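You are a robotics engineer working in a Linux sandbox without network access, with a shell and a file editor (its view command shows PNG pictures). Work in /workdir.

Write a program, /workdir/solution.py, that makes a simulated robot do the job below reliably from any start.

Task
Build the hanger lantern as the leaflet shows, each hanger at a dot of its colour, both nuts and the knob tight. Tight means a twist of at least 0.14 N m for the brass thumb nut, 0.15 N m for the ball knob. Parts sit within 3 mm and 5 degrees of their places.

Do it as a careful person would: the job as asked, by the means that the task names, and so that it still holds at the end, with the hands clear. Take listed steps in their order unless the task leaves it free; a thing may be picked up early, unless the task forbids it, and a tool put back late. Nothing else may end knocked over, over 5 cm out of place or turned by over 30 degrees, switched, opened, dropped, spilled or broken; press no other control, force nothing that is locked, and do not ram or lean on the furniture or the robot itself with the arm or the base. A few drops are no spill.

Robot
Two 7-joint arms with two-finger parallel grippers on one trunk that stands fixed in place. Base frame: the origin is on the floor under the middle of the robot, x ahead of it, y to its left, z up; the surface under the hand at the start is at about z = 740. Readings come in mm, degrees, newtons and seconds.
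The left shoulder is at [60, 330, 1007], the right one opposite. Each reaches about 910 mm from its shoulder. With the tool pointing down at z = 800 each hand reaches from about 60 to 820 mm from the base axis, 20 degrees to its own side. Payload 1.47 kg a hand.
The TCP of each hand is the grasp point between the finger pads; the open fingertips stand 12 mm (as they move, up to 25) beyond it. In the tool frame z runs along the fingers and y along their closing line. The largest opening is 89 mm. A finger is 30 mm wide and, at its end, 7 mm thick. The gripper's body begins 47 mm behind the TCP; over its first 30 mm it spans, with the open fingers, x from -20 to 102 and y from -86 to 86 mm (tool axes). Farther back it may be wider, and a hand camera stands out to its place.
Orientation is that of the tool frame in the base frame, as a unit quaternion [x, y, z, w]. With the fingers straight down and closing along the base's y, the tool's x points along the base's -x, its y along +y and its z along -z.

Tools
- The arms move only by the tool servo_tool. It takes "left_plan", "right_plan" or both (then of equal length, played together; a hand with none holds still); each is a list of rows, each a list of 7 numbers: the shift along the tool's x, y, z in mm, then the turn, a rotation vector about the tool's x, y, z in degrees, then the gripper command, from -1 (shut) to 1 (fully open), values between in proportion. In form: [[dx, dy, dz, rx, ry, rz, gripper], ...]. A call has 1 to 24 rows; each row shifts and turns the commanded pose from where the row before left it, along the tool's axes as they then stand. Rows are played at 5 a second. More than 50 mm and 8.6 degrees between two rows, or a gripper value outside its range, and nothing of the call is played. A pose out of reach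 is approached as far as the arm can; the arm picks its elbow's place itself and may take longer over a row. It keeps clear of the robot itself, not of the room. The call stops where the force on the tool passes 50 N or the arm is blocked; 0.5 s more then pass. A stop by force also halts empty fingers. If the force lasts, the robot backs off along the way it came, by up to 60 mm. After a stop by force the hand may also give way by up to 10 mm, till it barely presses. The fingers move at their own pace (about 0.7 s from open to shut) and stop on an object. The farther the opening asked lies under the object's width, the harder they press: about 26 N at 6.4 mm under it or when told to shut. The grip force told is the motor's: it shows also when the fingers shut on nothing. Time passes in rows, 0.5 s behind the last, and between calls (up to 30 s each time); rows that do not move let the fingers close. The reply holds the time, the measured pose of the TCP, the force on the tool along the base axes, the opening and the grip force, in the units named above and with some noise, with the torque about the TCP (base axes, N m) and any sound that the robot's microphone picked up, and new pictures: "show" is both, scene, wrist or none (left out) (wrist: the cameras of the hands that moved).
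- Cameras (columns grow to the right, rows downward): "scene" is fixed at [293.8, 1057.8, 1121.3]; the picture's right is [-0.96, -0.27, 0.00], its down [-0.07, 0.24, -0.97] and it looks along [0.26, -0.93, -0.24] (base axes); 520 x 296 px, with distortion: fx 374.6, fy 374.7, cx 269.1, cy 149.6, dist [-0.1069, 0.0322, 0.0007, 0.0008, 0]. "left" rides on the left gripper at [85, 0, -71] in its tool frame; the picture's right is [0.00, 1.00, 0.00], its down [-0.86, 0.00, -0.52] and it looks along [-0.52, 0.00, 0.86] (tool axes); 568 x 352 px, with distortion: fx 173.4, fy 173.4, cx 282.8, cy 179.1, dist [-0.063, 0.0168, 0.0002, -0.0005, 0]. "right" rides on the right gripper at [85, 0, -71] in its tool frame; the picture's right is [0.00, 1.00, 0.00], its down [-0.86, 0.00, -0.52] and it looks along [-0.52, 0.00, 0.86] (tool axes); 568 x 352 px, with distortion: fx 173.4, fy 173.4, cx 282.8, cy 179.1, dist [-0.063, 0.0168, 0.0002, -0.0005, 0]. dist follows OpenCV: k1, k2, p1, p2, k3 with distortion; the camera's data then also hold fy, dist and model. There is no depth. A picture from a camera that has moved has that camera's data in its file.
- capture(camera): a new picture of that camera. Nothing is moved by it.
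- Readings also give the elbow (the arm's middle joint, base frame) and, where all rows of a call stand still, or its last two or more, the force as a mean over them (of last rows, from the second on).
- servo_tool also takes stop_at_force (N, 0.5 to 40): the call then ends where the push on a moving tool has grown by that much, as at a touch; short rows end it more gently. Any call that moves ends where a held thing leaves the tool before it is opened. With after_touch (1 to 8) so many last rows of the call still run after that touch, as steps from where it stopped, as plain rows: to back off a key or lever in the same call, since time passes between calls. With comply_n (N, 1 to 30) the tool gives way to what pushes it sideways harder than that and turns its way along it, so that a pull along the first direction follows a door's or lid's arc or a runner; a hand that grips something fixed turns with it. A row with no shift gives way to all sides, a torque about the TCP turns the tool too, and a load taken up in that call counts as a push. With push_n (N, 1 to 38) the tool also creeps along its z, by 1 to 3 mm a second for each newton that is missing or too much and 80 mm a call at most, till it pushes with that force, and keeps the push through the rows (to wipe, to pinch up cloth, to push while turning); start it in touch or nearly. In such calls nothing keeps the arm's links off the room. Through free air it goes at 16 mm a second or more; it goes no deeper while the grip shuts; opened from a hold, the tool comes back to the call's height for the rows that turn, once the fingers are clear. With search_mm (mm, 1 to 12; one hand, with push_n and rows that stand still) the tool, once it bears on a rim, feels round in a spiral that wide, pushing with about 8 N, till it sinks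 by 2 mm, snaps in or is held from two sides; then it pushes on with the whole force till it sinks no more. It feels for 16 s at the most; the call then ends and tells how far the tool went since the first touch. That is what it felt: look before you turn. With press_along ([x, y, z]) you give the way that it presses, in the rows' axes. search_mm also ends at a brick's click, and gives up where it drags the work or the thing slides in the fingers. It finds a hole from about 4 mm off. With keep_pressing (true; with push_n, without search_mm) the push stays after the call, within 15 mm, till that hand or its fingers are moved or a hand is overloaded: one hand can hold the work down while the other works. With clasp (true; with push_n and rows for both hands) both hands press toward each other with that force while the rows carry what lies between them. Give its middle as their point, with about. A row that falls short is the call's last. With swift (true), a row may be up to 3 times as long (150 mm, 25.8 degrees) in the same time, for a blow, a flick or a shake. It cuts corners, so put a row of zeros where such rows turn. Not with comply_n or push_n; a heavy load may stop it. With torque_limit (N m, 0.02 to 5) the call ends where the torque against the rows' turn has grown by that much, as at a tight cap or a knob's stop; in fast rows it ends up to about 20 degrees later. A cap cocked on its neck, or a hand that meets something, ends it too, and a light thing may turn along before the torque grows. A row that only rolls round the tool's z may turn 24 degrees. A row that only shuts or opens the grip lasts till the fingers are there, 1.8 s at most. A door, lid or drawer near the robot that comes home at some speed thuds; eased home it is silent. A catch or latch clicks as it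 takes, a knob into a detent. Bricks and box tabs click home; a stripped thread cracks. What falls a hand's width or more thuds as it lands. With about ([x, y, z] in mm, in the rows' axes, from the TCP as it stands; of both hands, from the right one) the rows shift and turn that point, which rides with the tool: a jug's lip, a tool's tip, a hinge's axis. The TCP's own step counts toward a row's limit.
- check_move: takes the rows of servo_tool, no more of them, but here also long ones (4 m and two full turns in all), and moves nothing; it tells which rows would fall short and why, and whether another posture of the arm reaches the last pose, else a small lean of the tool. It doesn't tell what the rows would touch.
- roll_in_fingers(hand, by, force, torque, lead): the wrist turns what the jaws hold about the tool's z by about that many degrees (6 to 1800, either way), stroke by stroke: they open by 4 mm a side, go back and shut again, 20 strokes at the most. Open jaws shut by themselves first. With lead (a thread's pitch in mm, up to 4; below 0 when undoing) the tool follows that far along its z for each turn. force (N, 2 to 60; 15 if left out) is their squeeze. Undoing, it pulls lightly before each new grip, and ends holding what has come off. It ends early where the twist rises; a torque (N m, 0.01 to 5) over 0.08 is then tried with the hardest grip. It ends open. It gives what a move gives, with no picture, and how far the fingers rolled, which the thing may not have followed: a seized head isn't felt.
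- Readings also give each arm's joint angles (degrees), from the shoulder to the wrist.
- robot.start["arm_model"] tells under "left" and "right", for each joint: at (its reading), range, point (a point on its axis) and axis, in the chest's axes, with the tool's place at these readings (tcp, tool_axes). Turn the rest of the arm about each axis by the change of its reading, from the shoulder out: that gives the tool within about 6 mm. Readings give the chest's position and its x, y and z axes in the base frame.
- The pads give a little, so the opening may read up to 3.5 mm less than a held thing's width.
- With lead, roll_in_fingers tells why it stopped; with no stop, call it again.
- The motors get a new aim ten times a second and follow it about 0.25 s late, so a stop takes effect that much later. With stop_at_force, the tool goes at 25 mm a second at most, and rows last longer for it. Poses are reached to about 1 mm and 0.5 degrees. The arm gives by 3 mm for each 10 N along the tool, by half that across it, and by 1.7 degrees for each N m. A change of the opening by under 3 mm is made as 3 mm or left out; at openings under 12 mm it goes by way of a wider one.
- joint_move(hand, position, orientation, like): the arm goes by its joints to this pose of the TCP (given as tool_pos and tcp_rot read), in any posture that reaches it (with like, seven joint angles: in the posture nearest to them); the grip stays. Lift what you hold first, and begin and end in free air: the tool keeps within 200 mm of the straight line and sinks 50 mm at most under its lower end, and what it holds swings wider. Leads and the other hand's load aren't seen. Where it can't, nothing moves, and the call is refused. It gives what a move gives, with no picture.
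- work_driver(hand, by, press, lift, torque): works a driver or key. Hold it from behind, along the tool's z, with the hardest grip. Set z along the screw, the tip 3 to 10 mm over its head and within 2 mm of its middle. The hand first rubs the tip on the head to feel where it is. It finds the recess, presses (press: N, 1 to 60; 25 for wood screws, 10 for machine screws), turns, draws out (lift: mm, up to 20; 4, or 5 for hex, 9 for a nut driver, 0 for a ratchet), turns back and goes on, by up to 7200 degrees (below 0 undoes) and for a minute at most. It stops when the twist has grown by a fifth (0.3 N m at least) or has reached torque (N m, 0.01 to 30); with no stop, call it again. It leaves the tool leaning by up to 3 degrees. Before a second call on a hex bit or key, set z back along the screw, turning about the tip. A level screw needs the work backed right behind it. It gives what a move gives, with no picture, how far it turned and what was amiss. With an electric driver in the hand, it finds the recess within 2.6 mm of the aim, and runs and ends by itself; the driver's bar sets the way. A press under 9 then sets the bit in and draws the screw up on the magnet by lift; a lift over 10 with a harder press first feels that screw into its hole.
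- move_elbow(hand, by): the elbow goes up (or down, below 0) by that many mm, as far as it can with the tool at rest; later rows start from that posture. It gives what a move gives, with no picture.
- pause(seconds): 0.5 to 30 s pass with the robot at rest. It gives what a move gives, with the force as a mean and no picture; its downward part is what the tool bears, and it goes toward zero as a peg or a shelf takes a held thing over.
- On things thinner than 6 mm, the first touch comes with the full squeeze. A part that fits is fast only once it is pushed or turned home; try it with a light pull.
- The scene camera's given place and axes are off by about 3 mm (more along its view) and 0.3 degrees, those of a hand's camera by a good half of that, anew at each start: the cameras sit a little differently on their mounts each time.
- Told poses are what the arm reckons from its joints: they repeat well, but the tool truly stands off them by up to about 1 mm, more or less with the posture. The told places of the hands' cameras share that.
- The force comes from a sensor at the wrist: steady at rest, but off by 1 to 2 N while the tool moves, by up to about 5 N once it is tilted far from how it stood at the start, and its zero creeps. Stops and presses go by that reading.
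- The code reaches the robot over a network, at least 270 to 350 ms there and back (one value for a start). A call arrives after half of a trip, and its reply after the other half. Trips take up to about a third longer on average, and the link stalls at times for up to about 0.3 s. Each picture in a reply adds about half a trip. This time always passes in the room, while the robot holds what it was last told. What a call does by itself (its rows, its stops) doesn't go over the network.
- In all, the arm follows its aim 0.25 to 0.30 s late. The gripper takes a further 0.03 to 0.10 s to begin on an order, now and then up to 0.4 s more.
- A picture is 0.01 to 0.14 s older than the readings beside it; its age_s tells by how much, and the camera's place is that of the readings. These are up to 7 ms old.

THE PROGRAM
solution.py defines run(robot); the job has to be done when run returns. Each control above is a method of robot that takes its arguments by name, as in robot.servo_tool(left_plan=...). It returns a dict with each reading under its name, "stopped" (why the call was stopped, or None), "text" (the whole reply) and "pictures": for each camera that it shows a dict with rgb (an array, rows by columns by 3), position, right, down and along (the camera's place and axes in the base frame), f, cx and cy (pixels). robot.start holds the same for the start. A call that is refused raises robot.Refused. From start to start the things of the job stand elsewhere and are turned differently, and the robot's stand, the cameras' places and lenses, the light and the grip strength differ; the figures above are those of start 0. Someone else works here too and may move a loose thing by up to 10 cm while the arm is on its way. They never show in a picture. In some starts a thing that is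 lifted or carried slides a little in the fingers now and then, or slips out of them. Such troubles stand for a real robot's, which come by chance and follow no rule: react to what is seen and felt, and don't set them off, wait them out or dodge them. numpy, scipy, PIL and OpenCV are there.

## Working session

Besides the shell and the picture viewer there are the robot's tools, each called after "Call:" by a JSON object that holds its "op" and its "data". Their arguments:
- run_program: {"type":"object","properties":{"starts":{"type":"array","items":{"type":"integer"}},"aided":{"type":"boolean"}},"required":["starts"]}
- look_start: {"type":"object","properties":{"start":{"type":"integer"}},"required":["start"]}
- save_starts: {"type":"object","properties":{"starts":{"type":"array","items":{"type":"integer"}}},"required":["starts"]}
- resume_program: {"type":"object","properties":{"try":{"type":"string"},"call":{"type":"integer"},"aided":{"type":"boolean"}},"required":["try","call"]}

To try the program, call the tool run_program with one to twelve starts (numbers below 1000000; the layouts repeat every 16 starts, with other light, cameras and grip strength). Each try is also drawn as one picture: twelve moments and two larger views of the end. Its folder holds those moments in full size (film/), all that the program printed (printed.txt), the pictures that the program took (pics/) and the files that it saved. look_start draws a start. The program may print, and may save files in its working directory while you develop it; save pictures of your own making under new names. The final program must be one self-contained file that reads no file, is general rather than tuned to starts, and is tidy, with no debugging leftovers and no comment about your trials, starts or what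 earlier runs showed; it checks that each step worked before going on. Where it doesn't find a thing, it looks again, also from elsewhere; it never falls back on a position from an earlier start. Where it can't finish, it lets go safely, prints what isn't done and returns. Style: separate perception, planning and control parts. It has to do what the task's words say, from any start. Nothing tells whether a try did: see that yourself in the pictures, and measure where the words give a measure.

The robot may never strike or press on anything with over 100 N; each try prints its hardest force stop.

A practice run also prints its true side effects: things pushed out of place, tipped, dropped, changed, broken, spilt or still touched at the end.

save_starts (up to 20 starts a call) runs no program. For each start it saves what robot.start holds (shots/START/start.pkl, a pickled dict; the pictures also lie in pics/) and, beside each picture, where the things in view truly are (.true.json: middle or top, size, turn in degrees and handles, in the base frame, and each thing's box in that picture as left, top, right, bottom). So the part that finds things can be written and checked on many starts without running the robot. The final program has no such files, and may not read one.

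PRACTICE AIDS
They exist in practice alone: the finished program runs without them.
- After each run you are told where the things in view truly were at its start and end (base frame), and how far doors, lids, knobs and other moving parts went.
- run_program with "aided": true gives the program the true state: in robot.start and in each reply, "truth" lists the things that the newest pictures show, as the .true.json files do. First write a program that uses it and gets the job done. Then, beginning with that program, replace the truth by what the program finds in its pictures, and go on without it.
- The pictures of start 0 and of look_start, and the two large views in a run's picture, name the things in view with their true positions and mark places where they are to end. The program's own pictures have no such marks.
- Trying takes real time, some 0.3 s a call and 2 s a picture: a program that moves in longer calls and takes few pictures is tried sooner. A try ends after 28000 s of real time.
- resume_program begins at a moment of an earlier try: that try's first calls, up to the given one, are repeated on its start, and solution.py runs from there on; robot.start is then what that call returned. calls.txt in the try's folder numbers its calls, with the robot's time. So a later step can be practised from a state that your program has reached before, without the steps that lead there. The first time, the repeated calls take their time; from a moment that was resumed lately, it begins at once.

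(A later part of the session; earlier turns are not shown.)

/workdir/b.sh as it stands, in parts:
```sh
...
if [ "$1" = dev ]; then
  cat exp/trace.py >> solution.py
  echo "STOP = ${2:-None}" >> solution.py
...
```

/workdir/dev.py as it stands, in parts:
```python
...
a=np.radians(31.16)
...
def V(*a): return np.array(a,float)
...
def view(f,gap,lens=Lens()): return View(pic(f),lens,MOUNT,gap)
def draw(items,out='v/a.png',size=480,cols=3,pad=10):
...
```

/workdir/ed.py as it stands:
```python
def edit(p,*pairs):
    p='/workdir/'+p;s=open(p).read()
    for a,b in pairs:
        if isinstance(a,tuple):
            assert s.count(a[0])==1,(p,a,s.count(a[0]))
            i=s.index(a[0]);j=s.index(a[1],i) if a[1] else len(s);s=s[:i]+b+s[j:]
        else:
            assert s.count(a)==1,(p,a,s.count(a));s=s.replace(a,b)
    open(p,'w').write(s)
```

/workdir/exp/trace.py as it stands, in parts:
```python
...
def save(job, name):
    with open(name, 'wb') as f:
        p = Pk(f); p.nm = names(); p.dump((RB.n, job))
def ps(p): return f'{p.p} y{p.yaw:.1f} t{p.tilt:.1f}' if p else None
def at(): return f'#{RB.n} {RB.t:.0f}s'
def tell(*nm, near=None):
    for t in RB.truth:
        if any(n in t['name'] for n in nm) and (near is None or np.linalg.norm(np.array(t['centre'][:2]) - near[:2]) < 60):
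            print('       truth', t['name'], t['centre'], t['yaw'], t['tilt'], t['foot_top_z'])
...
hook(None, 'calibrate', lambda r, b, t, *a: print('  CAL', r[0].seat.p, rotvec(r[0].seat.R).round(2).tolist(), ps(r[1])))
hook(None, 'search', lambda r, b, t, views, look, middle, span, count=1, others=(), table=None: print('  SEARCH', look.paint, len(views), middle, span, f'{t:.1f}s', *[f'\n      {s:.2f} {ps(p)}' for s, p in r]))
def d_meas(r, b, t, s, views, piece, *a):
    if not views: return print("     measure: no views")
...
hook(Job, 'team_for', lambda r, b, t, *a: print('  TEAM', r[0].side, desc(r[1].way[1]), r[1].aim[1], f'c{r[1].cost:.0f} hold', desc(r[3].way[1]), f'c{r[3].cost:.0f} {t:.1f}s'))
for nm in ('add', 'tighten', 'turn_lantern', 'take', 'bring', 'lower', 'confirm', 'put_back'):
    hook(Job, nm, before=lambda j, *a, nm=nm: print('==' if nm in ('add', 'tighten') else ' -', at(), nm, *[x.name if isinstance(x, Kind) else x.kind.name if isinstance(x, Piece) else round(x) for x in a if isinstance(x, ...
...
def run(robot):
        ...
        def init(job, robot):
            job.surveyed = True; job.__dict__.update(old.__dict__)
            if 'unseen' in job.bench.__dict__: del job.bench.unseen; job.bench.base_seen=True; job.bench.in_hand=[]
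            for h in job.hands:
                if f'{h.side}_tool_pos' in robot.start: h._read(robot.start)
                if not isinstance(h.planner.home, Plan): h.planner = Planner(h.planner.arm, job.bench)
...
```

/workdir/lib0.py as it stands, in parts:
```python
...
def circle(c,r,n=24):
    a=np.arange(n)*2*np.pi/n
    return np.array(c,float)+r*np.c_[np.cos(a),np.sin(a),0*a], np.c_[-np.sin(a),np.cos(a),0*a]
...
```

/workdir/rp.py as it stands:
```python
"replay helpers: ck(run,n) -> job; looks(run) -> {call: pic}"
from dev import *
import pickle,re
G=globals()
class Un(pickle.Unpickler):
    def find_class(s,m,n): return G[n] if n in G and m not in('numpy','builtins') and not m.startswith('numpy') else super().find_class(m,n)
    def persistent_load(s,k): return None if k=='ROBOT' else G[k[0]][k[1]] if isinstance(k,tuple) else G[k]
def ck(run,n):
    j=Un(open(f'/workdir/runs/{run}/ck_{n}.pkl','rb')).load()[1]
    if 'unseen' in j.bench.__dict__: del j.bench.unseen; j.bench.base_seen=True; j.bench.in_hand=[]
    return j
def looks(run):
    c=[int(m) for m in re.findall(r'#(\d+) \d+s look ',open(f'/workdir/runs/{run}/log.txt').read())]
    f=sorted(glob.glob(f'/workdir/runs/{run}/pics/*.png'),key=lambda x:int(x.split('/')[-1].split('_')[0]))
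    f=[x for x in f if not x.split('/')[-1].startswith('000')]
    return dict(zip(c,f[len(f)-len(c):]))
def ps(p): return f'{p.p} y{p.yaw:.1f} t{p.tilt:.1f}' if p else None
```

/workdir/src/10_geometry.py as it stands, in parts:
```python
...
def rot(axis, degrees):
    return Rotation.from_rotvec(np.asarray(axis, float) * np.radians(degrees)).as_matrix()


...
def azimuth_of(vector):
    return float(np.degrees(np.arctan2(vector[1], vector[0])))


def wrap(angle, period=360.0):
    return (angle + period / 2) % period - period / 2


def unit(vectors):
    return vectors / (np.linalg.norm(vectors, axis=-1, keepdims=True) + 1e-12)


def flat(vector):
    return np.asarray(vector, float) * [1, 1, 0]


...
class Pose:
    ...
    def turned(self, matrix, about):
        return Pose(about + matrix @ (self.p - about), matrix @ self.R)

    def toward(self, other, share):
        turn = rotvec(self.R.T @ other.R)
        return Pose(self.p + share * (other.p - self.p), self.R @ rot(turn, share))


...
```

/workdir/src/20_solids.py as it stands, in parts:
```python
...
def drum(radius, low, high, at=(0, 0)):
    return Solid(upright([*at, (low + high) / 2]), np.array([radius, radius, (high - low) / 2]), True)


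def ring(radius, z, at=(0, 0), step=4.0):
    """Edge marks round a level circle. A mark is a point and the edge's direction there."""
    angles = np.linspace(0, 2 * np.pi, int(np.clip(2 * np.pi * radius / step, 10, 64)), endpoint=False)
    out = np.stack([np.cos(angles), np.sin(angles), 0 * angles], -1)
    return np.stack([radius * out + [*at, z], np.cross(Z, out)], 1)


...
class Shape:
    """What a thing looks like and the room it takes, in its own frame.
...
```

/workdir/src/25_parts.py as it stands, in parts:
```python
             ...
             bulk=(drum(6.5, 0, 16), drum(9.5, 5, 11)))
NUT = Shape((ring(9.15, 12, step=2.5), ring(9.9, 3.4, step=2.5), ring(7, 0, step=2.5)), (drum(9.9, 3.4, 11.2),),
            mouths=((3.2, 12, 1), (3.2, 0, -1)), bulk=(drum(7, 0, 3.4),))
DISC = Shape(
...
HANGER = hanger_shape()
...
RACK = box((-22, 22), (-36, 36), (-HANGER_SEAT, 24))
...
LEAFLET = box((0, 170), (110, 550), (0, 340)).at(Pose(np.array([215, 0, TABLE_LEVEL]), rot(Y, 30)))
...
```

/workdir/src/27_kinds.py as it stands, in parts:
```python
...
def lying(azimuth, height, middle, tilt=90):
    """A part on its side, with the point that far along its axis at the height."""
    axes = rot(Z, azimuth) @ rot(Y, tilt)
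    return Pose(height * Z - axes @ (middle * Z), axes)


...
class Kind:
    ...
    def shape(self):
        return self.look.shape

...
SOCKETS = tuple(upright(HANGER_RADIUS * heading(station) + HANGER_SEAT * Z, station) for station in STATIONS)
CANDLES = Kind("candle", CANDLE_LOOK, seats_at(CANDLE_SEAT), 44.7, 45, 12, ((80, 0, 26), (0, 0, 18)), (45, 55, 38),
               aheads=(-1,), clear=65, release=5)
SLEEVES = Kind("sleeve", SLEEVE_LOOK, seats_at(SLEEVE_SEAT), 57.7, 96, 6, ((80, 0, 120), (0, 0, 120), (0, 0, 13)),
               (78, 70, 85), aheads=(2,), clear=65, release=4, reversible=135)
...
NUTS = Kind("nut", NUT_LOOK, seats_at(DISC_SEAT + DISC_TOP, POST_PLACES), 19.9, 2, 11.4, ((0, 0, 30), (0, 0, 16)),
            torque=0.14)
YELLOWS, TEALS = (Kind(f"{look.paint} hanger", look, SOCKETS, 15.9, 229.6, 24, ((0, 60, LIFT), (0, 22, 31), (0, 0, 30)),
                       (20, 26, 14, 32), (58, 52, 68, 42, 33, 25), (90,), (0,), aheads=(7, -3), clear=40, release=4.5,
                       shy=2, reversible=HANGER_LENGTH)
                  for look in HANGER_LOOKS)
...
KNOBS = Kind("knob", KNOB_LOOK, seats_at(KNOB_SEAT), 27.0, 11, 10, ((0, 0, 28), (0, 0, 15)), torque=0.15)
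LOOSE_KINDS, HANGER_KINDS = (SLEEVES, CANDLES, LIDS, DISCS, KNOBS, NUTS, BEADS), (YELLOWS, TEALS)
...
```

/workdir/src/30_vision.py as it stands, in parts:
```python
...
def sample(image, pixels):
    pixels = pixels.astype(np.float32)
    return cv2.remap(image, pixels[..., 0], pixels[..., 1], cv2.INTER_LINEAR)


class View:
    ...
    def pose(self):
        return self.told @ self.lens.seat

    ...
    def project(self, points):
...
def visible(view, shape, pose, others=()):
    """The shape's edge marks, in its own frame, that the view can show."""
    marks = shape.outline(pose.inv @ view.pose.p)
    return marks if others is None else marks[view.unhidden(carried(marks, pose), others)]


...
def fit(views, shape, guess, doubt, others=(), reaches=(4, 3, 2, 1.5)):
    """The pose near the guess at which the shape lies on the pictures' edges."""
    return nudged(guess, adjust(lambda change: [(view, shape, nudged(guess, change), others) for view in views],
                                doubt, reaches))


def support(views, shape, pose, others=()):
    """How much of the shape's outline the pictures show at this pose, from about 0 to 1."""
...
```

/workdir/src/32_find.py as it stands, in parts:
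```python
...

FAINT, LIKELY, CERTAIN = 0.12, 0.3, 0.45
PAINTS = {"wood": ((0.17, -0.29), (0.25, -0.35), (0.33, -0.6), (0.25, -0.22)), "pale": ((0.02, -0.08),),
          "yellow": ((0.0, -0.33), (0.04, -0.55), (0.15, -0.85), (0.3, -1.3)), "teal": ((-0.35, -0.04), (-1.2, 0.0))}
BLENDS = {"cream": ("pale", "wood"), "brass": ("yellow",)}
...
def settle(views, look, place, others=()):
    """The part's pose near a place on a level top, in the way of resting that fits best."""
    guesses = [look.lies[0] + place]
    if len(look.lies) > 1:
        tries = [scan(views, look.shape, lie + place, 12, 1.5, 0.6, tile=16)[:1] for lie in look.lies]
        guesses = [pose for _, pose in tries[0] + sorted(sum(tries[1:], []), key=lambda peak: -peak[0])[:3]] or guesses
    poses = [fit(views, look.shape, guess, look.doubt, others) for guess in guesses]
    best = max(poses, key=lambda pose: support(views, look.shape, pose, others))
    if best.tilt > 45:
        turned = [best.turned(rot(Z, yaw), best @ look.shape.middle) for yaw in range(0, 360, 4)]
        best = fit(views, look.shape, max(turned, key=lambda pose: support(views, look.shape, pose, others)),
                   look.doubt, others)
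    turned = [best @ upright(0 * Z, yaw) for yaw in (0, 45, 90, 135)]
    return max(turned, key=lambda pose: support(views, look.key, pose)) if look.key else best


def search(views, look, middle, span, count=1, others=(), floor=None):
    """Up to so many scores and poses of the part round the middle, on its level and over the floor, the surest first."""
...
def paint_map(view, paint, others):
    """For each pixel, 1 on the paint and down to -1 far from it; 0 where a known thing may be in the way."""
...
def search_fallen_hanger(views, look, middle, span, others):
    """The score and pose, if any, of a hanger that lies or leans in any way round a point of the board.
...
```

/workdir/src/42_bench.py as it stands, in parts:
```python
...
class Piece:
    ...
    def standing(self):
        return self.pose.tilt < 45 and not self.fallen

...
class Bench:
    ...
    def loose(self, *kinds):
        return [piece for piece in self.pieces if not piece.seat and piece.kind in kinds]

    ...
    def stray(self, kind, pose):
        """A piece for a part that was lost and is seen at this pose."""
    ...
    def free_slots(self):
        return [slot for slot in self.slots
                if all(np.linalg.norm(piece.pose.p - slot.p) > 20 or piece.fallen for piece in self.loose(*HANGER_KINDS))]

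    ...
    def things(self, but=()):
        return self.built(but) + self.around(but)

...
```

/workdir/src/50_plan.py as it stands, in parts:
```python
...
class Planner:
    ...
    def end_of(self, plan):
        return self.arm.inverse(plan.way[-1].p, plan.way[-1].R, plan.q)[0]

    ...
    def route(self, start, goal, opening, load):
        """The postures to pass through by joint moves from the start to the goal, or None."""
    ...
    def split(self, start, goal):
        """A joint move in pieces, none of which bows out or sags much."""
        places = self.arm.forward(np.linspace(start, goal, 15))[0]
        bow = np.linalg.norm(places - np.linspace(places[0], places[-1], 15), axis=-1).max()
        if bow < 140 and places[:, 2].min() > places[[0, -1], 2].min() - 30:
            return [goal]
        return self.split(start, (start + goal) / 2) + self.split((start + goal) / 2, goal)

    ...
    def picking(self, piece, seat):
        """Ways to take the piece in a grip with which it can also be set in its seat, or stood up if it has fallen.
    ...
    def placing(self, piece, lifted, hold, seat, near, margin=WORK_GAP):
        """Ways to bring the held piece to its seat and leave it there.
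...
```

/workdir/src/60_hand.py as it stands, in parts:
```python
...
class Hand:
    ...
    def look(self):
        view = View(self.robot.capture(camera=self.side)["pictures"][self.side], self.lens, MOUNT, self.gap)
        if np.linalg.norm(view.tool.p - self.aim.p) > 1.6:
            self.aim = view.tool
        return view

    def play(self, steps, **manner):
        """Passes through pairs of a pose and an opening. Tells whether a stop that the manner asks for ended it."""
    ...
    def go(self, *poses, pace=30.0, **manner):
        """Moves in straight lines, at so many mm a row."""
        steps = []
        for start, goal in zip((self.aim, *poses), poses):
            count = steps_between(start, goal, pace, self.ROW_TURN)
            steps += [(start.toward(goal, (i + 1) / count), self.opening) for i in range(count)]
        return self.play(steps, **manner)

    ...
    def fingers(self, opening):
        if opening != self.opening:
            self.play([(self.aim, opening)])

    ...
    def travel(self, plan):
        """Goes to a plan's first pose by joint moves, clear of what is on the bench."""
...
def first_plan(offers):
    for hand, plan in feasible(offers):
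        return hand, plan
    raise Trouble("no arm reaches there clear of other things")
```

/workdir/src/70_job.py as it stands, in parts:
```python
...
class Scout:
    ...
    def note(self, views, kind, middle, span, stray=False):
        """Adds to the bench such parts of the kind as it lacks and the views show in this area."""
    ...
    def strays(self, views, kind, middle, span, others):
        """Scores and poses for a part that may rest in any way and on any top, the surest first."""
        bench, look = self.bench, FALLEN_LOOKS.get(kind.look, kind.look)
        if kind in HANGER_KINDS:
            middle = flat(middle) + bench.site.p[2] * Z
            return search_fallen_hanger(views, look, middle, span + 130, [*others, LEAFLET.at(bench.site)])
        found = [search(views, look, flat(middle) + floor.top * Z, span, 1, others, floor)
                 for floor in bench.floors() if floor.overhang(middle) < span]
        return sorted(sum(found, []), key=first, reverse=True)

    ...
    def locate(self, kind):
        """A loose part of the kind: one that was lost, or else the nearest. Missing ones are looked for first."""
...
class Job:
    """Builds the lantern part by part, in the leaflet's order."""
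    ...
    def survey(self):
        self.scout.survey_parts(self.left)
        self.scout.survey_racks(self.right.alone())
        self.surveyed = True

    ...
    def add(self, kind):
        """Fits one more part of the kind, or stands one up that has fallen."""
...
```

```bash
cd /workdir && cat t26.py; echo ------; cat t28.py; echo -----; cat data.py; ls runs/027_start17 | head -50 | tr '\n' ' '; nproc
```

```text
from rp import *
num=lambda s:np.array([float(x) for x in re.findall(r'-?\d+\.?\d*',s)])
def replay(run,verbose=False):
    L=looks(run);job=None;out=[];known=None;gap={};T=0;n_=0
    for l in open(f'runs/{run}/log.txt'):
        m=re.match(r'== #(\d+) \d+s add (.*)',l)
        if m:
            name=m[2].strip();kind=[k for k in LEAFLET_ORDER if k.name==name][0]
            import os
            if os.path.exists(f'runs/{run}/ck_{m[1]}.pkl'): job=ck(run,int(m[1]))
        if ' take ' in l: known=None
        m=re.search(r' ([lr]) p\[.*gap([\d.]+)',l)
        if m: gap[m[1]]=float(m[2])
        m=re.search(r'#(\d+) \d+s look (\w+)',l)
        if m: n,side=int(m[1]),m[2]
        m=re.match(r'\s+hold \[(.*?)\] d \[(.*?)\] rot \[(.*?)\] sup (\S+) world \[(.*?)\] y(\S+) t(\S+)',l)
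        if m and job:
            h=job.left if side=='left' else job.right
            v=view(L[n],gap[side[0]],h.lens)
            if known is None:
                if float(m[7])>20: known=False
                else:
                    known=Pose(num(m[1])-num(m[2]),v.tool.R.T@rot(Z,float(m[6])))
                    w=num(m[5]);pc=min(job.bench.loose(kind),key=lambda p:np.linalg.norm(flat(p.pose.p-w)),default=None)
            if known is False: continue
            t=time.time();r,slid=track_hold(v,kind,known,job.bench.things([pc]));T+=time.time()-t;n_+=1
            d=r.p-num(m[1]);s=support([v],kind.shape,v.tool@r,job.bench.things([pc]))
            if slid or verbose or np.abs(d).max()>0.8: print(' ',run,n,name,'SLID' if slid else '', 'vs log',d,'vs known',r.p-known.p,rotvec(r.R@known.R.T),f'sup {s:.2f} was {m[4]}')
            if slid: known=r
    print(run,n_,f'{T/max(n_,1):.2f}s')
for r in sys.argv[1:]: replay(r)
------
from rp import *
import os
BXY={0:(567,4),3:(567,4),1:(517,4),2:(617,54),12:(617,54),4:(667,104),11:(667,104),13:(667,104),5:(567,54),9:(567,54),6:(667,-46),7:(567,104),8:(567,104),14:(567,104),10:(567,-46),15:(567,-46)}
for s in sorted(int(x) for x in os.listdir('shots')):
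    st=pickle.load(open(f'shots/{s}/start.pkl','rb'))
    class R: start=st
    b=Bench(upright(V(*BXY[s%16],749)));b.base_seen=True;L,H=Hand(R,'left',b),Hand(R,'right',b)
    site=b.site
    near=lambda pose:min(solid.at(site.inv@pose).skin(20)[:,1].min() for solid in gripper(89))-SHELF_FRONT
    n0=near(H.pose);q=H.posture;pose=H.pose
    if n0<5:
        pose=H.pose+(10-n0)*site.R[:,1];q=H.planner.arm.inverse(pose.p,pose.R,q)[0]
    lk=(H.planner.arm.links(q)[:,1].min()-60-site.p[1]-SHELF_FRONT)
    if n0>40 and lk>20: continue
    H.pose,H.q=pose,q
    eye=Scout.RACK_EYES[0];pl=H.planner.looks(b.site@flat(eye),[-Z],eye[2],H.posture,H.opening)
    for p in pl[:4]:
        r=H.route(p)
        if r is not None: break
    if r is None: print(s,'NO ROUTE',round(n0),round(lk));continue
    qs=np.concatenate([np.linspace(a,c,20) for a,c in zip([q]+r,r)])
    g=H.planner.gaps(qs,gripper(89),[SHELVES.at(site)])[:,0]
    print(s,s%16,'hand',round(n0),'links',round(lk),H.pose.p.round(),len(r),'gap start',round(g[0]),'min',round(g.min()),'at',g.argmin())
-----
import glob,json
STARTS=(1,2,4,5,6,7,8,10,11,13,14,15)
def truth(s):
    T={}
    for f in glob.glob(f'/workdir/shots/{s}/pics/*.true.json'):
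        for t in json.load(open(f))['things']: T[(t['name'],tuple(t['centre']))]=t
    return list(T.values())
def lefts(s): return sorted(glob.glob(f'/workdir/runs/012_start{s}/pics/*_left.png'))
def rights(s): return sorted(glob.glob(f'/workdir/runs/012_start{s}/pics/*_right.png'))
def base(s):
    h=[t['centre'] for t in truth(s) if 'hanger' in t['name']]
    return min(c[0] for c in h)+114,max(c[1] for c in h)+224
calls.txt ck_0.pkl ck_102.pkl ck_125.pkl ck_148.pkl ck_180.pkl ck_228.pkl ck_256.pkl ck_26.pkl ck_301.pkl ck_331.pkl ck_360.pkl ck_389.pkl ck_417.pkl ck_450.pkl ck_479.pkl ck_508.pkl ck_51.pkl ck_528.pkl ck_531.pkl ck_533.pkl ck_78.pkl film film.png log.txt pics printed.txt solution.py 2
```

```bash
cd /workdir && python - <<'EOF'
from ed import edit
edit('src/70_job.py',
('''            middle = flat(middle) + bench.site.p[2] * Z
            return search_fallen_hanger(views, look, middle, span + 130, [*others, LEAFLET.at(bench.site)])
''','''            middle = flat(middle) + bench.site.p[2] * Z
            return (search(views, look, middle, span, 1, others)
                    or search_fallen_hanger(views, look, middle, span + 130, [*others, LEAFLET.at(bench.site)]))
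'''))
edit('rp.py',('''    return j
''','''    if 'racks' in j.bench.__dict__:
        j.bench.slots=[r.pose@RACK.pose.inv for r in j.bench.racks];j.scout.hands=j.hands;j.left.partner,j.right.partner=j.right,j.left
        for p in j.bench.loose(*HANGER_KINDS): p.sure=True
    return j
'''))
edit('exp/trace.py',('''            for h in job.hands:
''','''            if 'racks' in job.bench.__dict__:
                job.bench.slots=[r.pose@RACK.pose.inv for r in job.bench.racks];job.scout.hands=job.hands;job.left.partner,job.right.partner=job.right,job.left
                for p in job.bench.loose(*HANGER_KINDS): p.sure=True
            for h in job.hands:
'''),
("count=1, others=(), table=None: print('  SEARCH', look.paint, len(views), middle, span, f'{t:.1f}s', *[f'\\n      {s:.2f} {ps(p)}' for s, p in r]))",
 "count=1, others=(), floor=None: print('  SEARCH', look.paint, len(look.lies), len(views), middle, span, f'{t:.1f}s', *[f'\\n      {s:.2f} {ps(p)}' for s, p in r]))\nhook(None, 'search_fallen_hanger', lambda r, b, t, views, *a: print('  FALLEN', len(views), f'{t:.1f}s', *[f'{s:.2f} {ps(p)} mid {p @ [37.5, 0, 125]}' for s, p in r]))\nhook(Scout, 'inspect', before=lambda s, p, *a: print(' -', at(), 'inspect', p.kind.name, ps(p.pose), p.stray), after=lambda r, b, t, s, p, *a: p.stray and tell(p.kind.name))"),
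("'confirm', 'put_back'):","'confirm', 'put_back', 'stand_up'):"))
EOF
cat > t30.py <<'EOF'
from rp import *
run='027_start17';L=looks(run);j=ck(run,531);b=j.bench
print([k for k in L if k>500])
b.pieces=[p for p in b.pieces if p.seat or p.kind is not TEALS]
vs=[view(L[n],31,j.right.lens) for n in (531,533)]
oth=b.things([RACK])+[LEAFLET.at(b.site)]
for views in (vs[:1],vs[1:]):
    t=time.time();r=search_fallen_hanger(views,TEALS.look,V(545,-300,749),200,oth);print(time.time()-t,[(s,ps(p),p@V(37.5,0,125)) for s,p in r])
m=paint_map(vs[0],'teal',oth)
im=vs[0].rgb[:,:,::-1].copy()
if r:
    for p in vs[0].project(r[0][1]@visible(vs[0],HANGER,r[0][1],oth)[:,0]): cv2.circle(im,tuple(p.round().astype(int)),1,(255,0,255),-1)
cv2.imwrite('v/a.png',np.hstack([im,np.dstack([127*(m+1)]*3)]))
EOF
python t30.py; grep -n "look\|slipped\|truth nut\|truth brass" runs/027_start25/log.txt | sed -n '/slipped/,$p' | grep -A12 "nut slipped" | cut -c1-150
```

```text
[501, 503, 508, 511, 516, 520, 525, 531, 533, 535]
0.7306535243988037 [(np.float64(0.5740260323430249), '[ 664.74 -377.35  752.66] y-129.0 t83.2', array([ 546.05, -326.69,  772.09]))]
0.6922385692596436 [(np.float64(0.5733631517240525), '[ 664.67 -377.35  752.56] y-129.0 t83.1', array([ 545.96, -326.72,  771.96]))]
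531:Trying again, as the nut slipped out of the fingers.
535:   #288 600s look left off [-0.1  0.5  0.9]
537:   #290 603s look left off [-0.3 -0.1  0.6]
541:   #292 606s look left off [-0.6 -0.4  0.5]
543:   #294 608s look left off [ 0.1 -0.5  0.4]
549:   #296 614s look left off [ 0.2 -0.   0.7]
551:       truth brass thumb nut [472.0, 269.0, 755.0] 130.0 180 [749.0, 761.0]
556:   #301 621s look left off [0.1 0.3 1.1]
558:       truth brass thumb nut [472.0, 270.0, 793.0] 130.0 180 [787.0, 799.0]
564:   #304 627s look left off [-0.3 -0.3  1. ]
566:       truth brass thumb nut [567.0, 101.0, 1014.0] 103.0 180 [1008.0, 1020.0]
569:   #306 629s look left off [-0.3  0.5  0.6]
571:       truth brass thumb nut [565.0, 103.0, 1000.0] 103.0 180 [994.0, 1006.0][ WARN:0@1.881] global loadsave.cpp:1063 imwrite_ Unsupported depth image for selected encoder is fallbacked to CV_8U.
```

View /workdir/v/a.png

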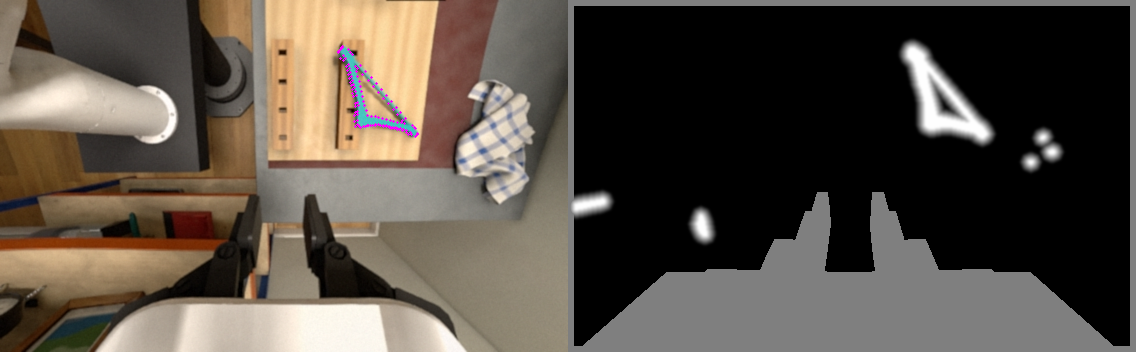

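```bash
cd /workdir; sed -n 531,552p runs/027_start25/log.txt | cut -c1-170; ls runs/027_start25/ck*
```

```text
Trying again, as the nut slipped out of the fingers.
== #285 596s add nut
   #286 598s play1 l p[ 461.6  233.4 1023.8] e[-0.9  0.4 -5. ] F[ 0.  -0.1 -0.2] Tz0.00 gap34.7
   #287 600s jm l p[461.2 243.  854.5] e[0.2 0.4 0.6] F[-0.2 -0.2 -0.3] Tz-0.01 gap34.7 q [8, 9, 2, 124, 6, 63, -3]
   #288 600s look left off [-0.1  0.5  0.9]
   #289 603s jm l p[463.3 236.1 854.6] e[-0.5 -0.1  0.2] F[-0.3 -0.3  0. ] Tz-0.01 gap34.7 q [12, 3, 8, 133, -20, 51, -57]
   #290 603s look left off [-0.3 -0.1  0.6]
  SEARCH brass 2 [463.8 232.7 748.6] 30 0.2s 
      0.48 [472.2 269.6 748.7] y0.0 t0.0
   #291 606s jm l p[471.6 273.2 854.5] e[-0.6  0.  -0. ] F[-0.1 -0.2  0.2] Tz-0.01 gap34.7 q [9, 2, 6, 134, -21, 50, -61]
   #292 606s look left off [-0.6 -0.4  0.5]
   #293 608s jm l p[469.8 279.3 853.9] e[ 0.3 -0.3 -0.1] F[ 0.1 -0.2 -0.3] Tz-0.01 gap34.7 q [5, 10, 0, 123, 5, 63, -7]
   #294 608s look left off [ 0.1 -0.5  0.4]
  SEARCH brass 2 [472.2 269.6 748.6] 30 0.2s 
      0.53 [472.2 269.4 749.2] y0.0 t0.0
  PLAN left az-15 l0 c9 [8, 4, 0, 139, 0, 37, -7] 2.9s
 - #294 608s take nut
   #295 614s jm l p[471.9 269.  821.3] e[-0.3 -0.4  0.1] F[-0.1 -0.1 -0.1] Tz0.00 gap34.7 q [7, 4, 1, 139, 0, 37, -6]
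   #296 614s look left off [ 0.2 -0.   0.7]
     measure nut [472.5 269.8 749.2] y0.0 t0.0 d [ 0.3  0.4 -0. ] like 0.46
       truth brass thumb nut [472.0, 269.0, 755.0] 130.0 180 [749.0, 761.0]
   #297 615s play1 l p[472.1 269.2 821.4] e[-0.4 -0.5  0.2] F[-0.1 -0.1 -0.1] Tz0.00 gap34.7
runs/027_start25/ck_0.pkl
runs/027_start25/ck_118.pkl
runs/027_start25/ck_146.pkl
runs/027_start25/ck_162.pkl
runs/027_start25/ck_188.pkl
runs/027_start25/ck_218.pkl
runs/027_start25/ck_27.pkl
runs/027_start25/ck_270.pkl
runs/027_start25/ck_285.pkl
runs/027_start25/ck_361.pkl
runs/027_start25/ck_405.pkl
runs/027_start25/ck_491.pkl
runs/027_start25/ck_51.pkl
runs/027_start25/ck_591.pkl
runs/027_start25/ck_691.pkl
runs/027_start25/ck_78.pkl
runs/027_start25/ck_95.pkl
```

```bash
cd /workdir && cat > t31.py <<'EOF'
from rp import *
import os
num=lambda s:np.array([float(x) for x in re.findall(r'-?\d+\.?\d*',s)])
# replay every two-view inspection of the given paint with the stray search
def replay(run,kind):
    L=looks(run);seen=[];job=None;gap={}
    lines_=open(f'runs/{run}/log.txt').read().split('\n')
    for i,l in enumerate(lines_):
        m=re.match(r'== #(\d+) \d+s add (.*)',l)
        if m: name=m[2].strip();job=ck(run,int(m[1])) if os.path.exists(f'runs/{run}/ck_{m[1]}.pkl') else job
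        m=re.search(r' ([lr]) p\[.*gap([\d.]+)',l)
        if m: gap[m[1]]=float(m[2])
        m=re.search(r'#(\d+) \d+s look (\w+)',l)
        if m: seen.append((int(m[1]),m[2],gap.get(m[2][0],89)))
        m=re.match(r'  SEARCH \w+ (?:\d+ )?2 \[(.*?)\] 30 ',l)
        if m and job and name==kind.name:
            b=job.bench;mid=num(m[1]);vs=[view(L[n],g,(job.left if s=='left' else job.right).lens) for n,s,g in seen[-2:]]
            pc=min(b.loose(kind),key=lambda p:np.linalg.norm(flat(p.pose.p-mid)));oth=b.things([RACK,pc])
            t=time.time();r=job.scout.strays(vs,kind,mid,30,oth);t=time.time()-t
            reg=search(vs,kind.look,mid,30,1,oth)
            alt=''
            if kind is NUTS and r:
                c=r[0][1]@V(0,0,6);alt=[round(support(vs,NUT,fit(vs,NUT,lying(0,6,6,a)+c-6*Z,(2,2,2,.01,.01,.01),oth),oth),2) for a in (0,180)]
            print(run,seen[-1][0],f'{t:.1f}s',[(round(s,2),ps(p)) for s,p in r[:2]],'reg',[round(s,2) for s,p in reg],alt)
for r in sys.argv[2:]: replay(r,eval(sys.argv[1]))
EOF
python t31.py NUTS 027_start17 027_start22 027_start25 027_start29 2>&1 | sed 's/np.float64//g;s/np.float32//g'; python t26.py 027_start25 027_start22 2>&1 | grep -v hanger | cut -c1-170 | head -30
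```

```text
027_start17 156 2.1s [((0.55), '[419.94 159.75 749.14] y-0.0 t0.0'), ((0.36), '[419.91 164.01 742.82] y0.0 t0.0')] reg [(0.55)] [(0.55), (0.39)]
027_start17 233 2.2s [((0.61), '[502.64 229.86 749.29] y-0.0 t0.0'), ((0.39), '[498.35 229.53 743.03] y-0.0 t0.0')] reg [(0.61)] [(0.61), (0.43)]
027_start22 170 2.3s [((0.68), '[609.33  75.16 749.93] y0.0 t0.0')] reg [(0.68)] [(0.68), (0.44)]
027_start22 265 2.2s [((0.63), '[583.44 192.72 750.04] y-0.0 t0.0'), ((0.42), '[579.97 192.56 744.57] y0.0 t0.0')] reg [(0.64)] [(0.64), (0.44)]
027_start25 194 2.3s [((0.58), '[479.81 175.46 749.25] y-0.0 t0.0')] reg [(0.58)] [(0.58), (0.36)]
027_start25 275 2.7s [((0.6), '[476.44 230.85 749.06] y-0.0 t0.0')] reg [(0.6)] [(0.6), (0.41)]
027_start25 290 1.5s [((0.47), '[472.45 269.63 748.47] y-0.0 t0.0')] reg [(0.45)] [(0.47), (0.44)]
027_start25 294 2.3s [((0.52), '[472.25 269.4  761.38] y56.0 t180.0'), ((0.39), '[472.26 270.07 745.7 ] y-0.0 t0.0')] reg [(0.44)] [(0.48), (0.51)]
027_start25 366 3.4s [((0.51), '[471.48 270.1  760.76] y-176.0 t180.0'), ((0.35), '[468.45 270.12 756.45] y76.0 t180.0')] reg [(0.48)] [(0.48), (0.5)]
027_start29 172 1.7s [((0.66), '[586.47 220.01 749.  ] y-0.0 t0.0'), ((0.3), '[587.26 220.25 740.36] y0.0 t0.0')] reg [(0.66)] [(0.66), (0.39)]
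  027_start25 211 nut  vs log [-0.81 -0.03  1.38] vs known [-0.81  0.07 -0.12] [-0.03  0.12  0.  ] sup 0.48 was 0.41
  027_start25 301 nut SLID vs log [1.4  0.05 0.6 ] vs known [1.5  0.05 0.6 ] [-0.01  3.92  0.  ] sup 0.27 was 0.33
  027_start25 304 nut  vs log [1.13 0.07 0.42] vs known [ 1.83 -0.08  0.13] [-0.    0.12  0.01] sup 0.35 was 0.33
  027_start25 306 nut  vs log [1.3  0.   0.42] vs known [ 1.9  -0.04  0.13] [-0.01  0.16  0.  ] sup 0.33 was 0.29
  027_start25 310 nut  vs log [ 2.59 -0.03 -1.57] vs known [ 1.79 -0.08  0.13] [ 0.01  0.02 -0.  ] sup 0.32 was 0.29
  027_start25 314 nut  vs log [ 2.84  0.02 -1.7 ] vs known [ 1.93 -0.03  0.1 ] [0.01 0.29 0.  ] sup 0.31 was 0.30
  027_start25 318 nut  vs log [ 2.72  0.05 -1.72] vs known [ 1.82 -0.    0.08] [0.01 0.15 0.  ] sup 0.33 was 0.30
  027_start25 322 nut  vs log [ 1.88  0.02 -0.51] vs known [ 1.87 -0.03  0.1 ] [0.   0.28 0.01] sup 0.31 was 0.30
  027_start25 326 nut  vs log [ 3.    0.1  -1.88] vs known [ 2.   -0.05  0.12] [ 0.01  0.45 -0.  ] sup 0.32 was 0.30
  027_start25 330 nut  vs log [ 2.55  0.1  -1.73] vs known [ 1.55 -0.05  0.08] [-0.01 -0.03  0.  ] sup 0.31 was 0.29
  027_start25 334 nut  vs log [ 2.66  0.12 -1.71] vs known [ 1.75 -0.03  0.1 ] [-0.01  0.27  0.  ] sup 0.32 was 0.28
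  027_start25 338 nut  vs log [ 2.75  0.14 -1.7 ] vs known [ 1.85 -0.01  0.1 ] [-0.01  0.31  0.  ] sup 0.35 was 0.32
  027_start25 342 nut  vs log [ 2.8   0.09 -1.72] vs known [ 1.89 -0.06  0.08] [-0.    0.44  0.  ] sup 0.31 was 0.28
  027_start25 346 nut  vs log [ 2.12  0.14 -1.14] vs known [ 1.71 -0.01  0.07] [-0.    0.17  0.  ] sup 0.32 was 0.30
  027_start25 350 nut  vs log [ 2.73  0.13 -1.74] vs known [ 1.83 -0.01  0.06] [-0.01  0.36  0.01] sup 0.32 was 0.30
  027_start25 354 nut  vs log [ 2.54  0.11 -1.65] vs known [ 1.64 -0.04  0.05] [-0.    0.2   0.01] sup 0.30 was 0.29
  027_start25 373 nut  vs log [ 1.68 -0.01  0.22] vs known [ 1.88 -0.01  0.22] [ 0.02  0.35 -0.  ] sup 0.21 was 0.35
  027_start25 376 nut SLID vs log [1.64 0.06 0.8 ] vs known [1.84 0.06 0.8 ] [-0.01  3.85 -0.  ] sup 0.23 was 0.32
  027_start25 378 nut  vs log [1.9  0.1  0.74] vs known [ 0.15  0.04 -0.06] [-0.01  0.28 -0.  ] sup 0.19 was 0.30
  027_start25 382 nut  vs log [1.07 0.03 1.28] vs known [-0.27 -0.03 -0.12] [ 0.01  0.57 -0.  ] sup 0.28 was 0.32
  027_start25 386 nut  vs log [1.19 0.07 1.32] vs known [-0.06  0.01 -0.08] [-0.01  0.37  0.  ] sup 0.24 was 0.32
  027_start25 390 nut  vs log [1.26 0.05 1.44] vs known [ 0.12 -0.01 -0.06] [ 0.01  0.27 -0.  ] sup 0.20 was 0.31
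  027_start25 394 nut  vs log [1.22 0.12 1.44] vs known [ 0.08  0.06 -0.06] [-0.02  0.3   0.01] sup 0.19 was 0.29
027_start25 45 0.31s
  027_start22 178 nut  vs log [ 7.16 -0.03 -5.75] vs known [ 0.36 -0.03  0.35] [0.01 0.36 0.01] sup 0.60 was 0.68
  027_start22 182 nut  vs log [ 7.11 -0.06 -5.65] vs known [ 0.31 -0.06  0.35] [0.02 0.48 0.02] sup 0.56 was 0.67
  027_start22 184 nut  vs log [ 7.09 -0.08 -5.66] vs known [ 0.29 -0.08  0.34] [0.03 0.43 0.03] sup 0.55 was 0.66
  027_start22 188 nut  vs log [ 7.11 -0.01 -5.65] vs known [ 0.31 -0.01  0.35] [0.   0.44 0.  ] sup 0.57 was 0.69
  027_start22 192 nut  vs log [ 7.13 -0.05 -5.64] vs known [ 0.33 -0.05  0.36] [0.01 0.39 0.01] sup 0.54 was 0.64
  027_start22 196 nut  vs log [ 7.1  -0.05 -5.65] vs known [ 0.3  -0.05  0.35] [0.01 0.43 0.02] sup 0.57 was 0.67
```

```bash
cd /workdir && cat > t32.py <<'EOF'
from rp import *
run='027_start25';L=looks(run);j=ck(run,285);lens=j.left.lens
vs=[view(L[n],34.7,lens) for n in (288,290,292,294,296)]
items=[]
for v in vs:
    p=fit([v],NUT,lying(0,6,6,180)+V(472.3,269.5,749.2),(2,2,.3,.01,.01,.01));print(ps(p),round(support([v],NUT,p),2))
    items.append((v,[(NUT,p,())]))
draw(items,out='/tmp/a.png',size=300,cols=5,pad=5)
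import dev
c=cv2.circle;cv2.circle=lambda *a,**k:None
draw(items,out='/tmp/b.png',size=300,cols=5,pad=5)
cv2.imwrite('v/a.png',np.vstack([cv2.imread('/tmp/a.png'),cv2.imread('/tmp/b.png')]))
EOF
python t32.py
```

```text
[471.89 269.84 761.33] y-180.0 t180.0 0.42
[472.3  269.22 761.27] y-180.0 t180.0 0.39
[472.32 269.39 761.27] y180.0 t180.0 0.47
[472.04 269.5  761.22] y-180.0 t180.0 0.46
[472.26 269.88 761.3 ] y180.0 t180.0 0.39
```

View /workdir/v/a.png

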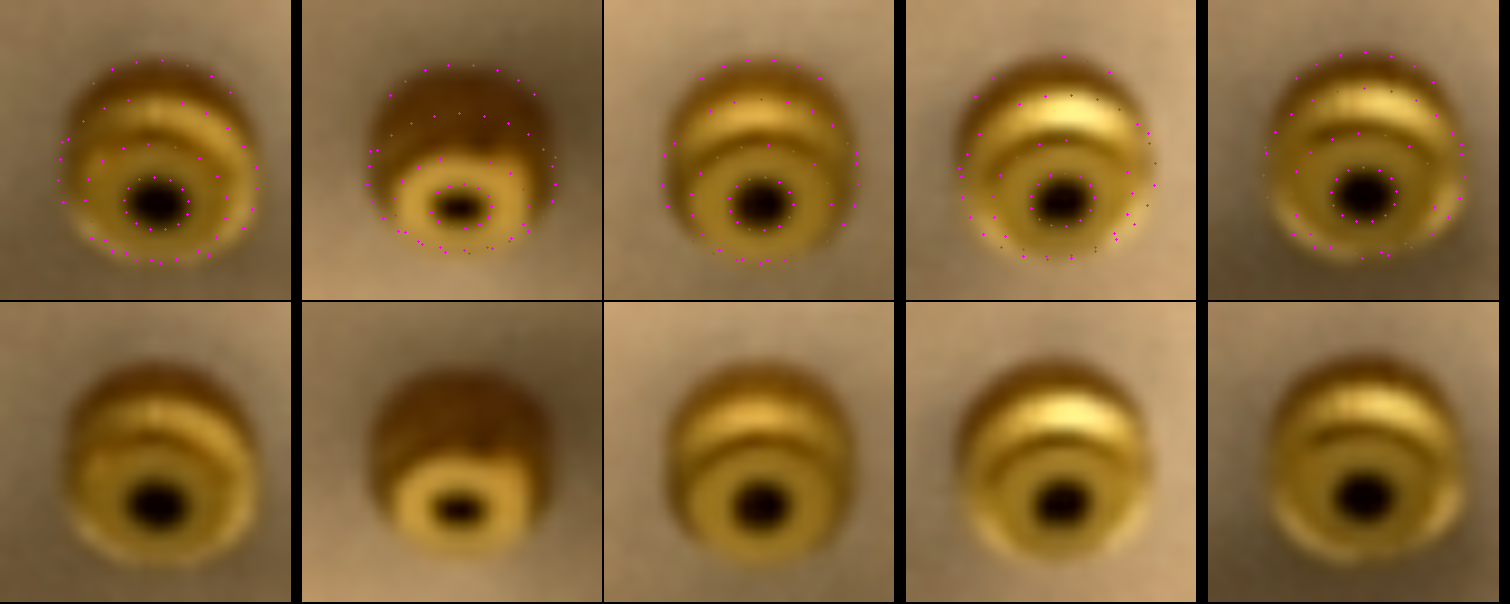

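```bash
cd /workdir && cat > t33.py <<'EOF'
from rp import *
import os
num=lambda s:np.array([float(x) for x in re.findall(r'-?\d+\.?\d*',s)])
cases=[]
for run in ('027_start17','027_start22','027_start25','027_start29'):
    L=looks(run);seen=[];job=None;gap={};name=''
    ls=open(f'runs/{run}/log.txt').read().split('\n')
    for i,l in enumerate(ls):
        m=re.match(r'== #(\d+) \d+s add (.*)',l)
        if m: name=m[2].strip();job=ck(run,int(m[1]))
        m=re.search(r' ([lr]) p\[.*gap([\d.]+)',l)
        if m: gap[m[1]]=float(m[2])
        m=re.search(r'#(\d+) \d+s look (\w+)',l)
        if m: seen.append((int(m[1]),m[2],gap.get(m[2][0],89)))
        if re.match(r'  SEARCH \w+ 2 \[(.*?)\] 30 ',l) and name=='nut':
            cases.append((run=='027_start25' and seen[-1][0]>280,[view(L[n],g,job.left.lens) for n,s,g in seen[-2:]],num(ls[i+1])[1:4]))
def mk(rc=7,sc=2.5,rk=9.9,zk=3.4,sk=2.5,rt=9.15,more=()):
    return Shape((ring(rt,12,step=2.5),ring(rk,zk,step=sk),ring(rc,0,step=sc),*more),(drum(9.9,zk,11.2),),mouths=((3.2,12,1),(3.2,0,-1)),bulk=(drum(rc,0,zk),))
for name,S in (('now',mk()),('dense',mk(sc=1.2)),('rc6.8',mk(rc=6.8,sc=1.2)),('rc7.3',mk(rc=7.3,sc=1.2)),('zk4',mk(sc=1.2,zk=4)),('zk2.8',mk(sc=1.2,zk=2.8)),('sparse',mk(sc=1.2,sk=4)),('base',mk(sc=1.2,more=(ring(7.2,2.6,step=2.5),)))):
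    out=[]
    for fl,vs,p in cases:
        a,b=[support(vs,S,fit(vs,S,lying(0,6,6,t)+p,(2,2,2,.01,.01,.01))) for t in (0,180)];out.append(f'{"F" if fl else ""}{max(a,b):.2f}/{a-b:+.2f}')
    print(name,*out)
EOF
python t33.py
```

```text
now 0.55/+0.16 0.61/+0.17 0.68/+0.25 0.64/+0.19 0.58/+0.22 0.60/+0.19 F0.47/+0.03 F0.51/-0.03 F0.50/-0.02 0.66/+0.27
dense 0.55/+0.20 0.61/+0.20 0.68/+0.27 0.64/+0.22 0.58/+0.24 0.60/+0.21 F0.48/+0.06 F0.48/+0.01 F0.48/+0.01 0.66/+0.29
rc6.8 0.55/+0.21 0.61/+0.21 0.68/+0.27 0.64/+0.22 0.58/+0.25 0.60/+0.22 F0.48/+0.07 F0.48/+0.02 F0.48/+0.02 0.66/+0.28
rc7.3 0.54/+0.17 0.61/+0.19 0.67/+0.25 0.64/+0.21 0.56/+0.20 0.61/+0.20 F0.44/+0.01 F0.48/-0.02 F0.48/-0.02 0.65/+0.27
zk4 0.53/+0.19 0.61/+0.21 0.67/+0.26 0.64/+0.23 0.55/+0.22 0.61/+0.22 F0.43/+0.01 F0.47/-0.05 F0.46/-0.04 0.64/+0.28
zk2.8 0.55/+0.19 0.61/+0.19 0.68/+0.26 0.63/+0.21 0.58/+0.22 0.60/+0.20 F0.50/+0.07 F0.52/+0.04 F0.51/+0.04 0.66/+0.27
sparse 0.55/+0.22 0.60/+0.22 0.69/+0.31 0.63/+0.23 0.59/+0.27 0.60/+0.22 F0.47/+0.05 F0.47/+0.00 F0.47/+0.01 0.66/+0.31
base 0.55/+0.21 0.61/+0.24 0.68/+0.30 0.64/+0.25 0.58/+0.25 0.60/+0.24 F0.48/+0.05 F0.48/+0.04 F0.48/+0.04 0.66/+0.30
```

```bash
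cd /workdir && python - <<'EOF'
from ed import edit
edit('src/25_parts.py',('ring(9.9, 3.4, step=2.5), ring(7, 0, step=2.5)), (drum(9.9, 3.4, 11.2),),','ring(9.9, 3.8, step=2.5), ring(7.1, 0, step=1.5)), (drum(9.9, 3.8, 11.2),),'),('bulk=(drum(7, 0, 3.4),))','bulk=(drum(7.1, 0, 3.8),))'))
edit('src/32_find.py',
('''FAINT, LIKELY, CERTAIN = 0.12, 0.3, 0.45
''','''FAINT, LIKELY, CERTAIN = 0.12, 0.3, 0.45
SOFT_UNDERSIDE = 0.1                      # how much less of its outline a nut shows when it is upside down
'''),
('''    best = max(poses, key=lambda pose: support(views, look.shape, pose, others))
''','''    best = max(poses, key=lambda pose: support(views, look.shape, pose, others) + SOFT_UNDERSIDE * (pose.tilt > 135))
'''))
EOF
cat > exp/drops.py <<'EOF'

# ---- experiment: drop parts on purpose, to practise the recovery
class S: last=None; n=0; script=[(YELLOWS,1),(YELLOWS,4),(TEALS,3),(TEALS,6),(NUTS,150),(NUTS,230),(KNOBS,100),(NUTS,80),(KNOBS,200),(CANDLES,30),(SLEEVES,60)]
Job.TRIES=200
Job.present_dot=lambda job,kind: min(SOCKETS,key=lambda s:abs(wrap(s.yaw+job.bench.lantern.yaw-job.bench.site.yaw-job.STATION)))
def drop(job,hand,seat,trail):
    kind,spec=S.script.pop(0);S.last=kind;S.n=0;piece=hand.piece
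    print('DROP',kind.name,spec)
    if kind in HANGER_KINDS:
        _,plan=first_plan((hand,hand.planner.placing(piece,hand.aim@hand.hold,hand.hold,seat,hand.posture,m)) for m in (1.2,-3))
        hand.travel(plan);hand.go(*plan.way[1:spec+1]) ;goal=plan.way[spec+1] if spec<6 else hand.aim
    else:
        hand.go(hand.aim+spec*Z);goal=(hand.aim+25*unit(flat(job.bench.site@[-60,120,0]-hand.aim.p))).turned(rot(hand.aim.R[:,1],8),hand.aim.p)
    st=hand.aim;hand.play([(st.toward(goal,s*min(1,40/max(1,np.linalg.norm(goal.p-st.p)))*(0.25 if kind in HANGER_KINDS else 1)),kind.width+8) for s in (.3,.6,1)])
    hand.fingers(0.0)
    print('NOT DROPPED')
Job.bring=drop
def adv(job):
    save(job,f'ck_{RB.n}.pkl')
    if not job.surveyed: return job.survey()
    if S.last:
        S.n+=1;kind=S.last
        if S.n>5:
            print('GIVE UP',kind.name);S.script=[x for x in S.script if x[0] is not kind];S.last=None;return
        try: piece=job.scout.locate(kind)
        except Trouble: S.n+=3;raise
        if piece.fallen: return job.add(kind)
        print('RECOVERED',kind.name,at(),ps(piece.pose));S.last=None
    if not S.script: raise KeyboardInterrupt
    S.m=getattr(S,'m',0)+1;n=len(S.script)
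    try: job.add(S.script[0][0])
    finally:
        if len(S.script)<n: S.m=0
        elif S.m>2: print('SKIP',S.script.pop(0)[0].name);S.m=0
Job.advance=adv
EOF
cp exp/drops.py exp/patch.py
cat > t34.py <<'EOF'
from rp import *
# offline: plan the recovery of the fallen hanger of 027/17 and of an upside-down nut
run='027_start17';L=looks(run);j=ck(run,531);b=j.bench
b.pieces=[p for p in b.pieces if p.seat or p.kind is not TEALS]
vs=[view(L[531],31,j.right.lens)]
pc,=j.scout.note(vs,TEALS,V(545,-300,749),130,True);pc.sure=True;print(ps(pc.pose),pc.fallen,len(b.free_slots()))
def desc(t): return f'az{azimuth_of(np.cross(Z, t.R[:, 1])):.0f} l{np.degrees(np.arctan2(t.R[2, 0], -t.R[2, 2])):.0f}'
def show(h,pc):
    t=time.time();pl=h.planner.picking(pc,None);print(pc.kind.name,h.side,len(pl),f'{time.time()-t:.1f}s')
    for p in pl[:3]:
        g=p.aim[1];st=h.planner.standing(pc,g.inv,p.q)
        load=[s.at(g.inv) for s in pc.kind.shape.solids];b.pieces.remove(pc);b.in_hand=[pc]
        r=h.planner.route(h.planner.end_of(p),st[0].q,pc.kind.width,load);b.pieces.append(pc);b.in_hand=[]
        print('  ',desc(p.way[1]),round(p.cost),p.q.round(),'to',desc(st[0].way[1]),ps(st[0].aim),st[0].q.round(),'route in',h.route(p) is not None,'out',r and len(r))
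show(j.right,pc)
b.pieces.remove(pc);b.in_hand=[pc]
for kind,pose in ((NUTS,lying(0,6,6,180)),(NUTS,lying(40,9.9,7.5)),(KNOBS,lying(200,13.6,19,67)),(CANDLES,lying(100,22.3,50)),(SLEEVES,lying(10,29.1,67.5))):
    pc=b.stray(kind,pose+b.site@[-50,220,0]);pc.sure=True;old=b.pieces;b.pieces=[p for p in old if p.seat]+[pc];show(j.left,pc);b.pieces=old
EOF
python t34.py
```

```text
[ 664.42 -377.6   753.29] y-129.1 t83.3 True 8
teal hanger right 0 0.3s
nut left 8 6.4s
   az0 l-35 16 [10. 35.  0. 93.  6. 86.  8.] to az-120 l55 [527.86 247.08 770.24] y-121.8 t90.0 [ -11.   42.    0.   92.   38.   89. -147.] route in True out 1
   az15 l-35 17 [ 6. 33.  0. 97. 12. 83. 16.] to az-120 l55 [527.86 247.08 770.24] y-30.0 t90.0 [ -11.   42.    0.   92.   38.   89. -147.] route in True out 1
   az30 l-35 17 [  2.  30.   0. 103.  18.  78.  24.] to az-120 l55 [477.64 152.2  770.24] y-30.0 t90.0 [  -0.   32.    0.  109.   46.   79. -147.] route in True out 2
nut left 3 2.4s
   az40 l-35 17 [  0.  27.   0. 108.  23.  75.  28.] to az-120 l55 [476.52 150.26 762.24] y-120.0 t0.0 [  -0.   32.    0.  109.   46.   79. -147.] route in True out 2
   az-140 l55 19 [  -6.   46.    0.   86.   28.   97. -155.] to az0 l-35 [517.8  264.61 758.43] y-180.0 t0.0 [ 6. 42.  0. 82.  3. 91.  5.] route in True out 1
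   az-140 l35 26 [   0.   27.    0.  108.   23.   75. -152.] to az-150 l-55 [391.84  16.25 762.24] y30.0 t0.0 [ 68.  21.   0. 128. -64.  65. -34.] route in True out 3
knob left 7 6.3s
   az-160 l-35 29 [ 20.  -4.   0. 154. -87.  22. -59.] to az-120 l32 [409.97 211.18 749.54] y-120.0 t0.0 [   2.    8.    0.  136.   34.   57. -142.] route in False out 2
   az20 l35 30 [ 46.  13.   0. 146.  98. -32. -37.] to az180 l-32 [388.21   5.01 749.54] y-0.0 t0.0 [ 69.  24.   0. 123. 122. -35. 119.] route in True out 3
   az20 l48 31 [ 54.  22.   0. 155.  76. -47.  -4.] to az-150 l-19 [429.34 231.51 749.54] y30.0 t0.0 [ 33.  13.   0. 129. 148. -33.  90.] route in True out 1
candle left 0 0.2s
sleeve left 0 0.3s
```

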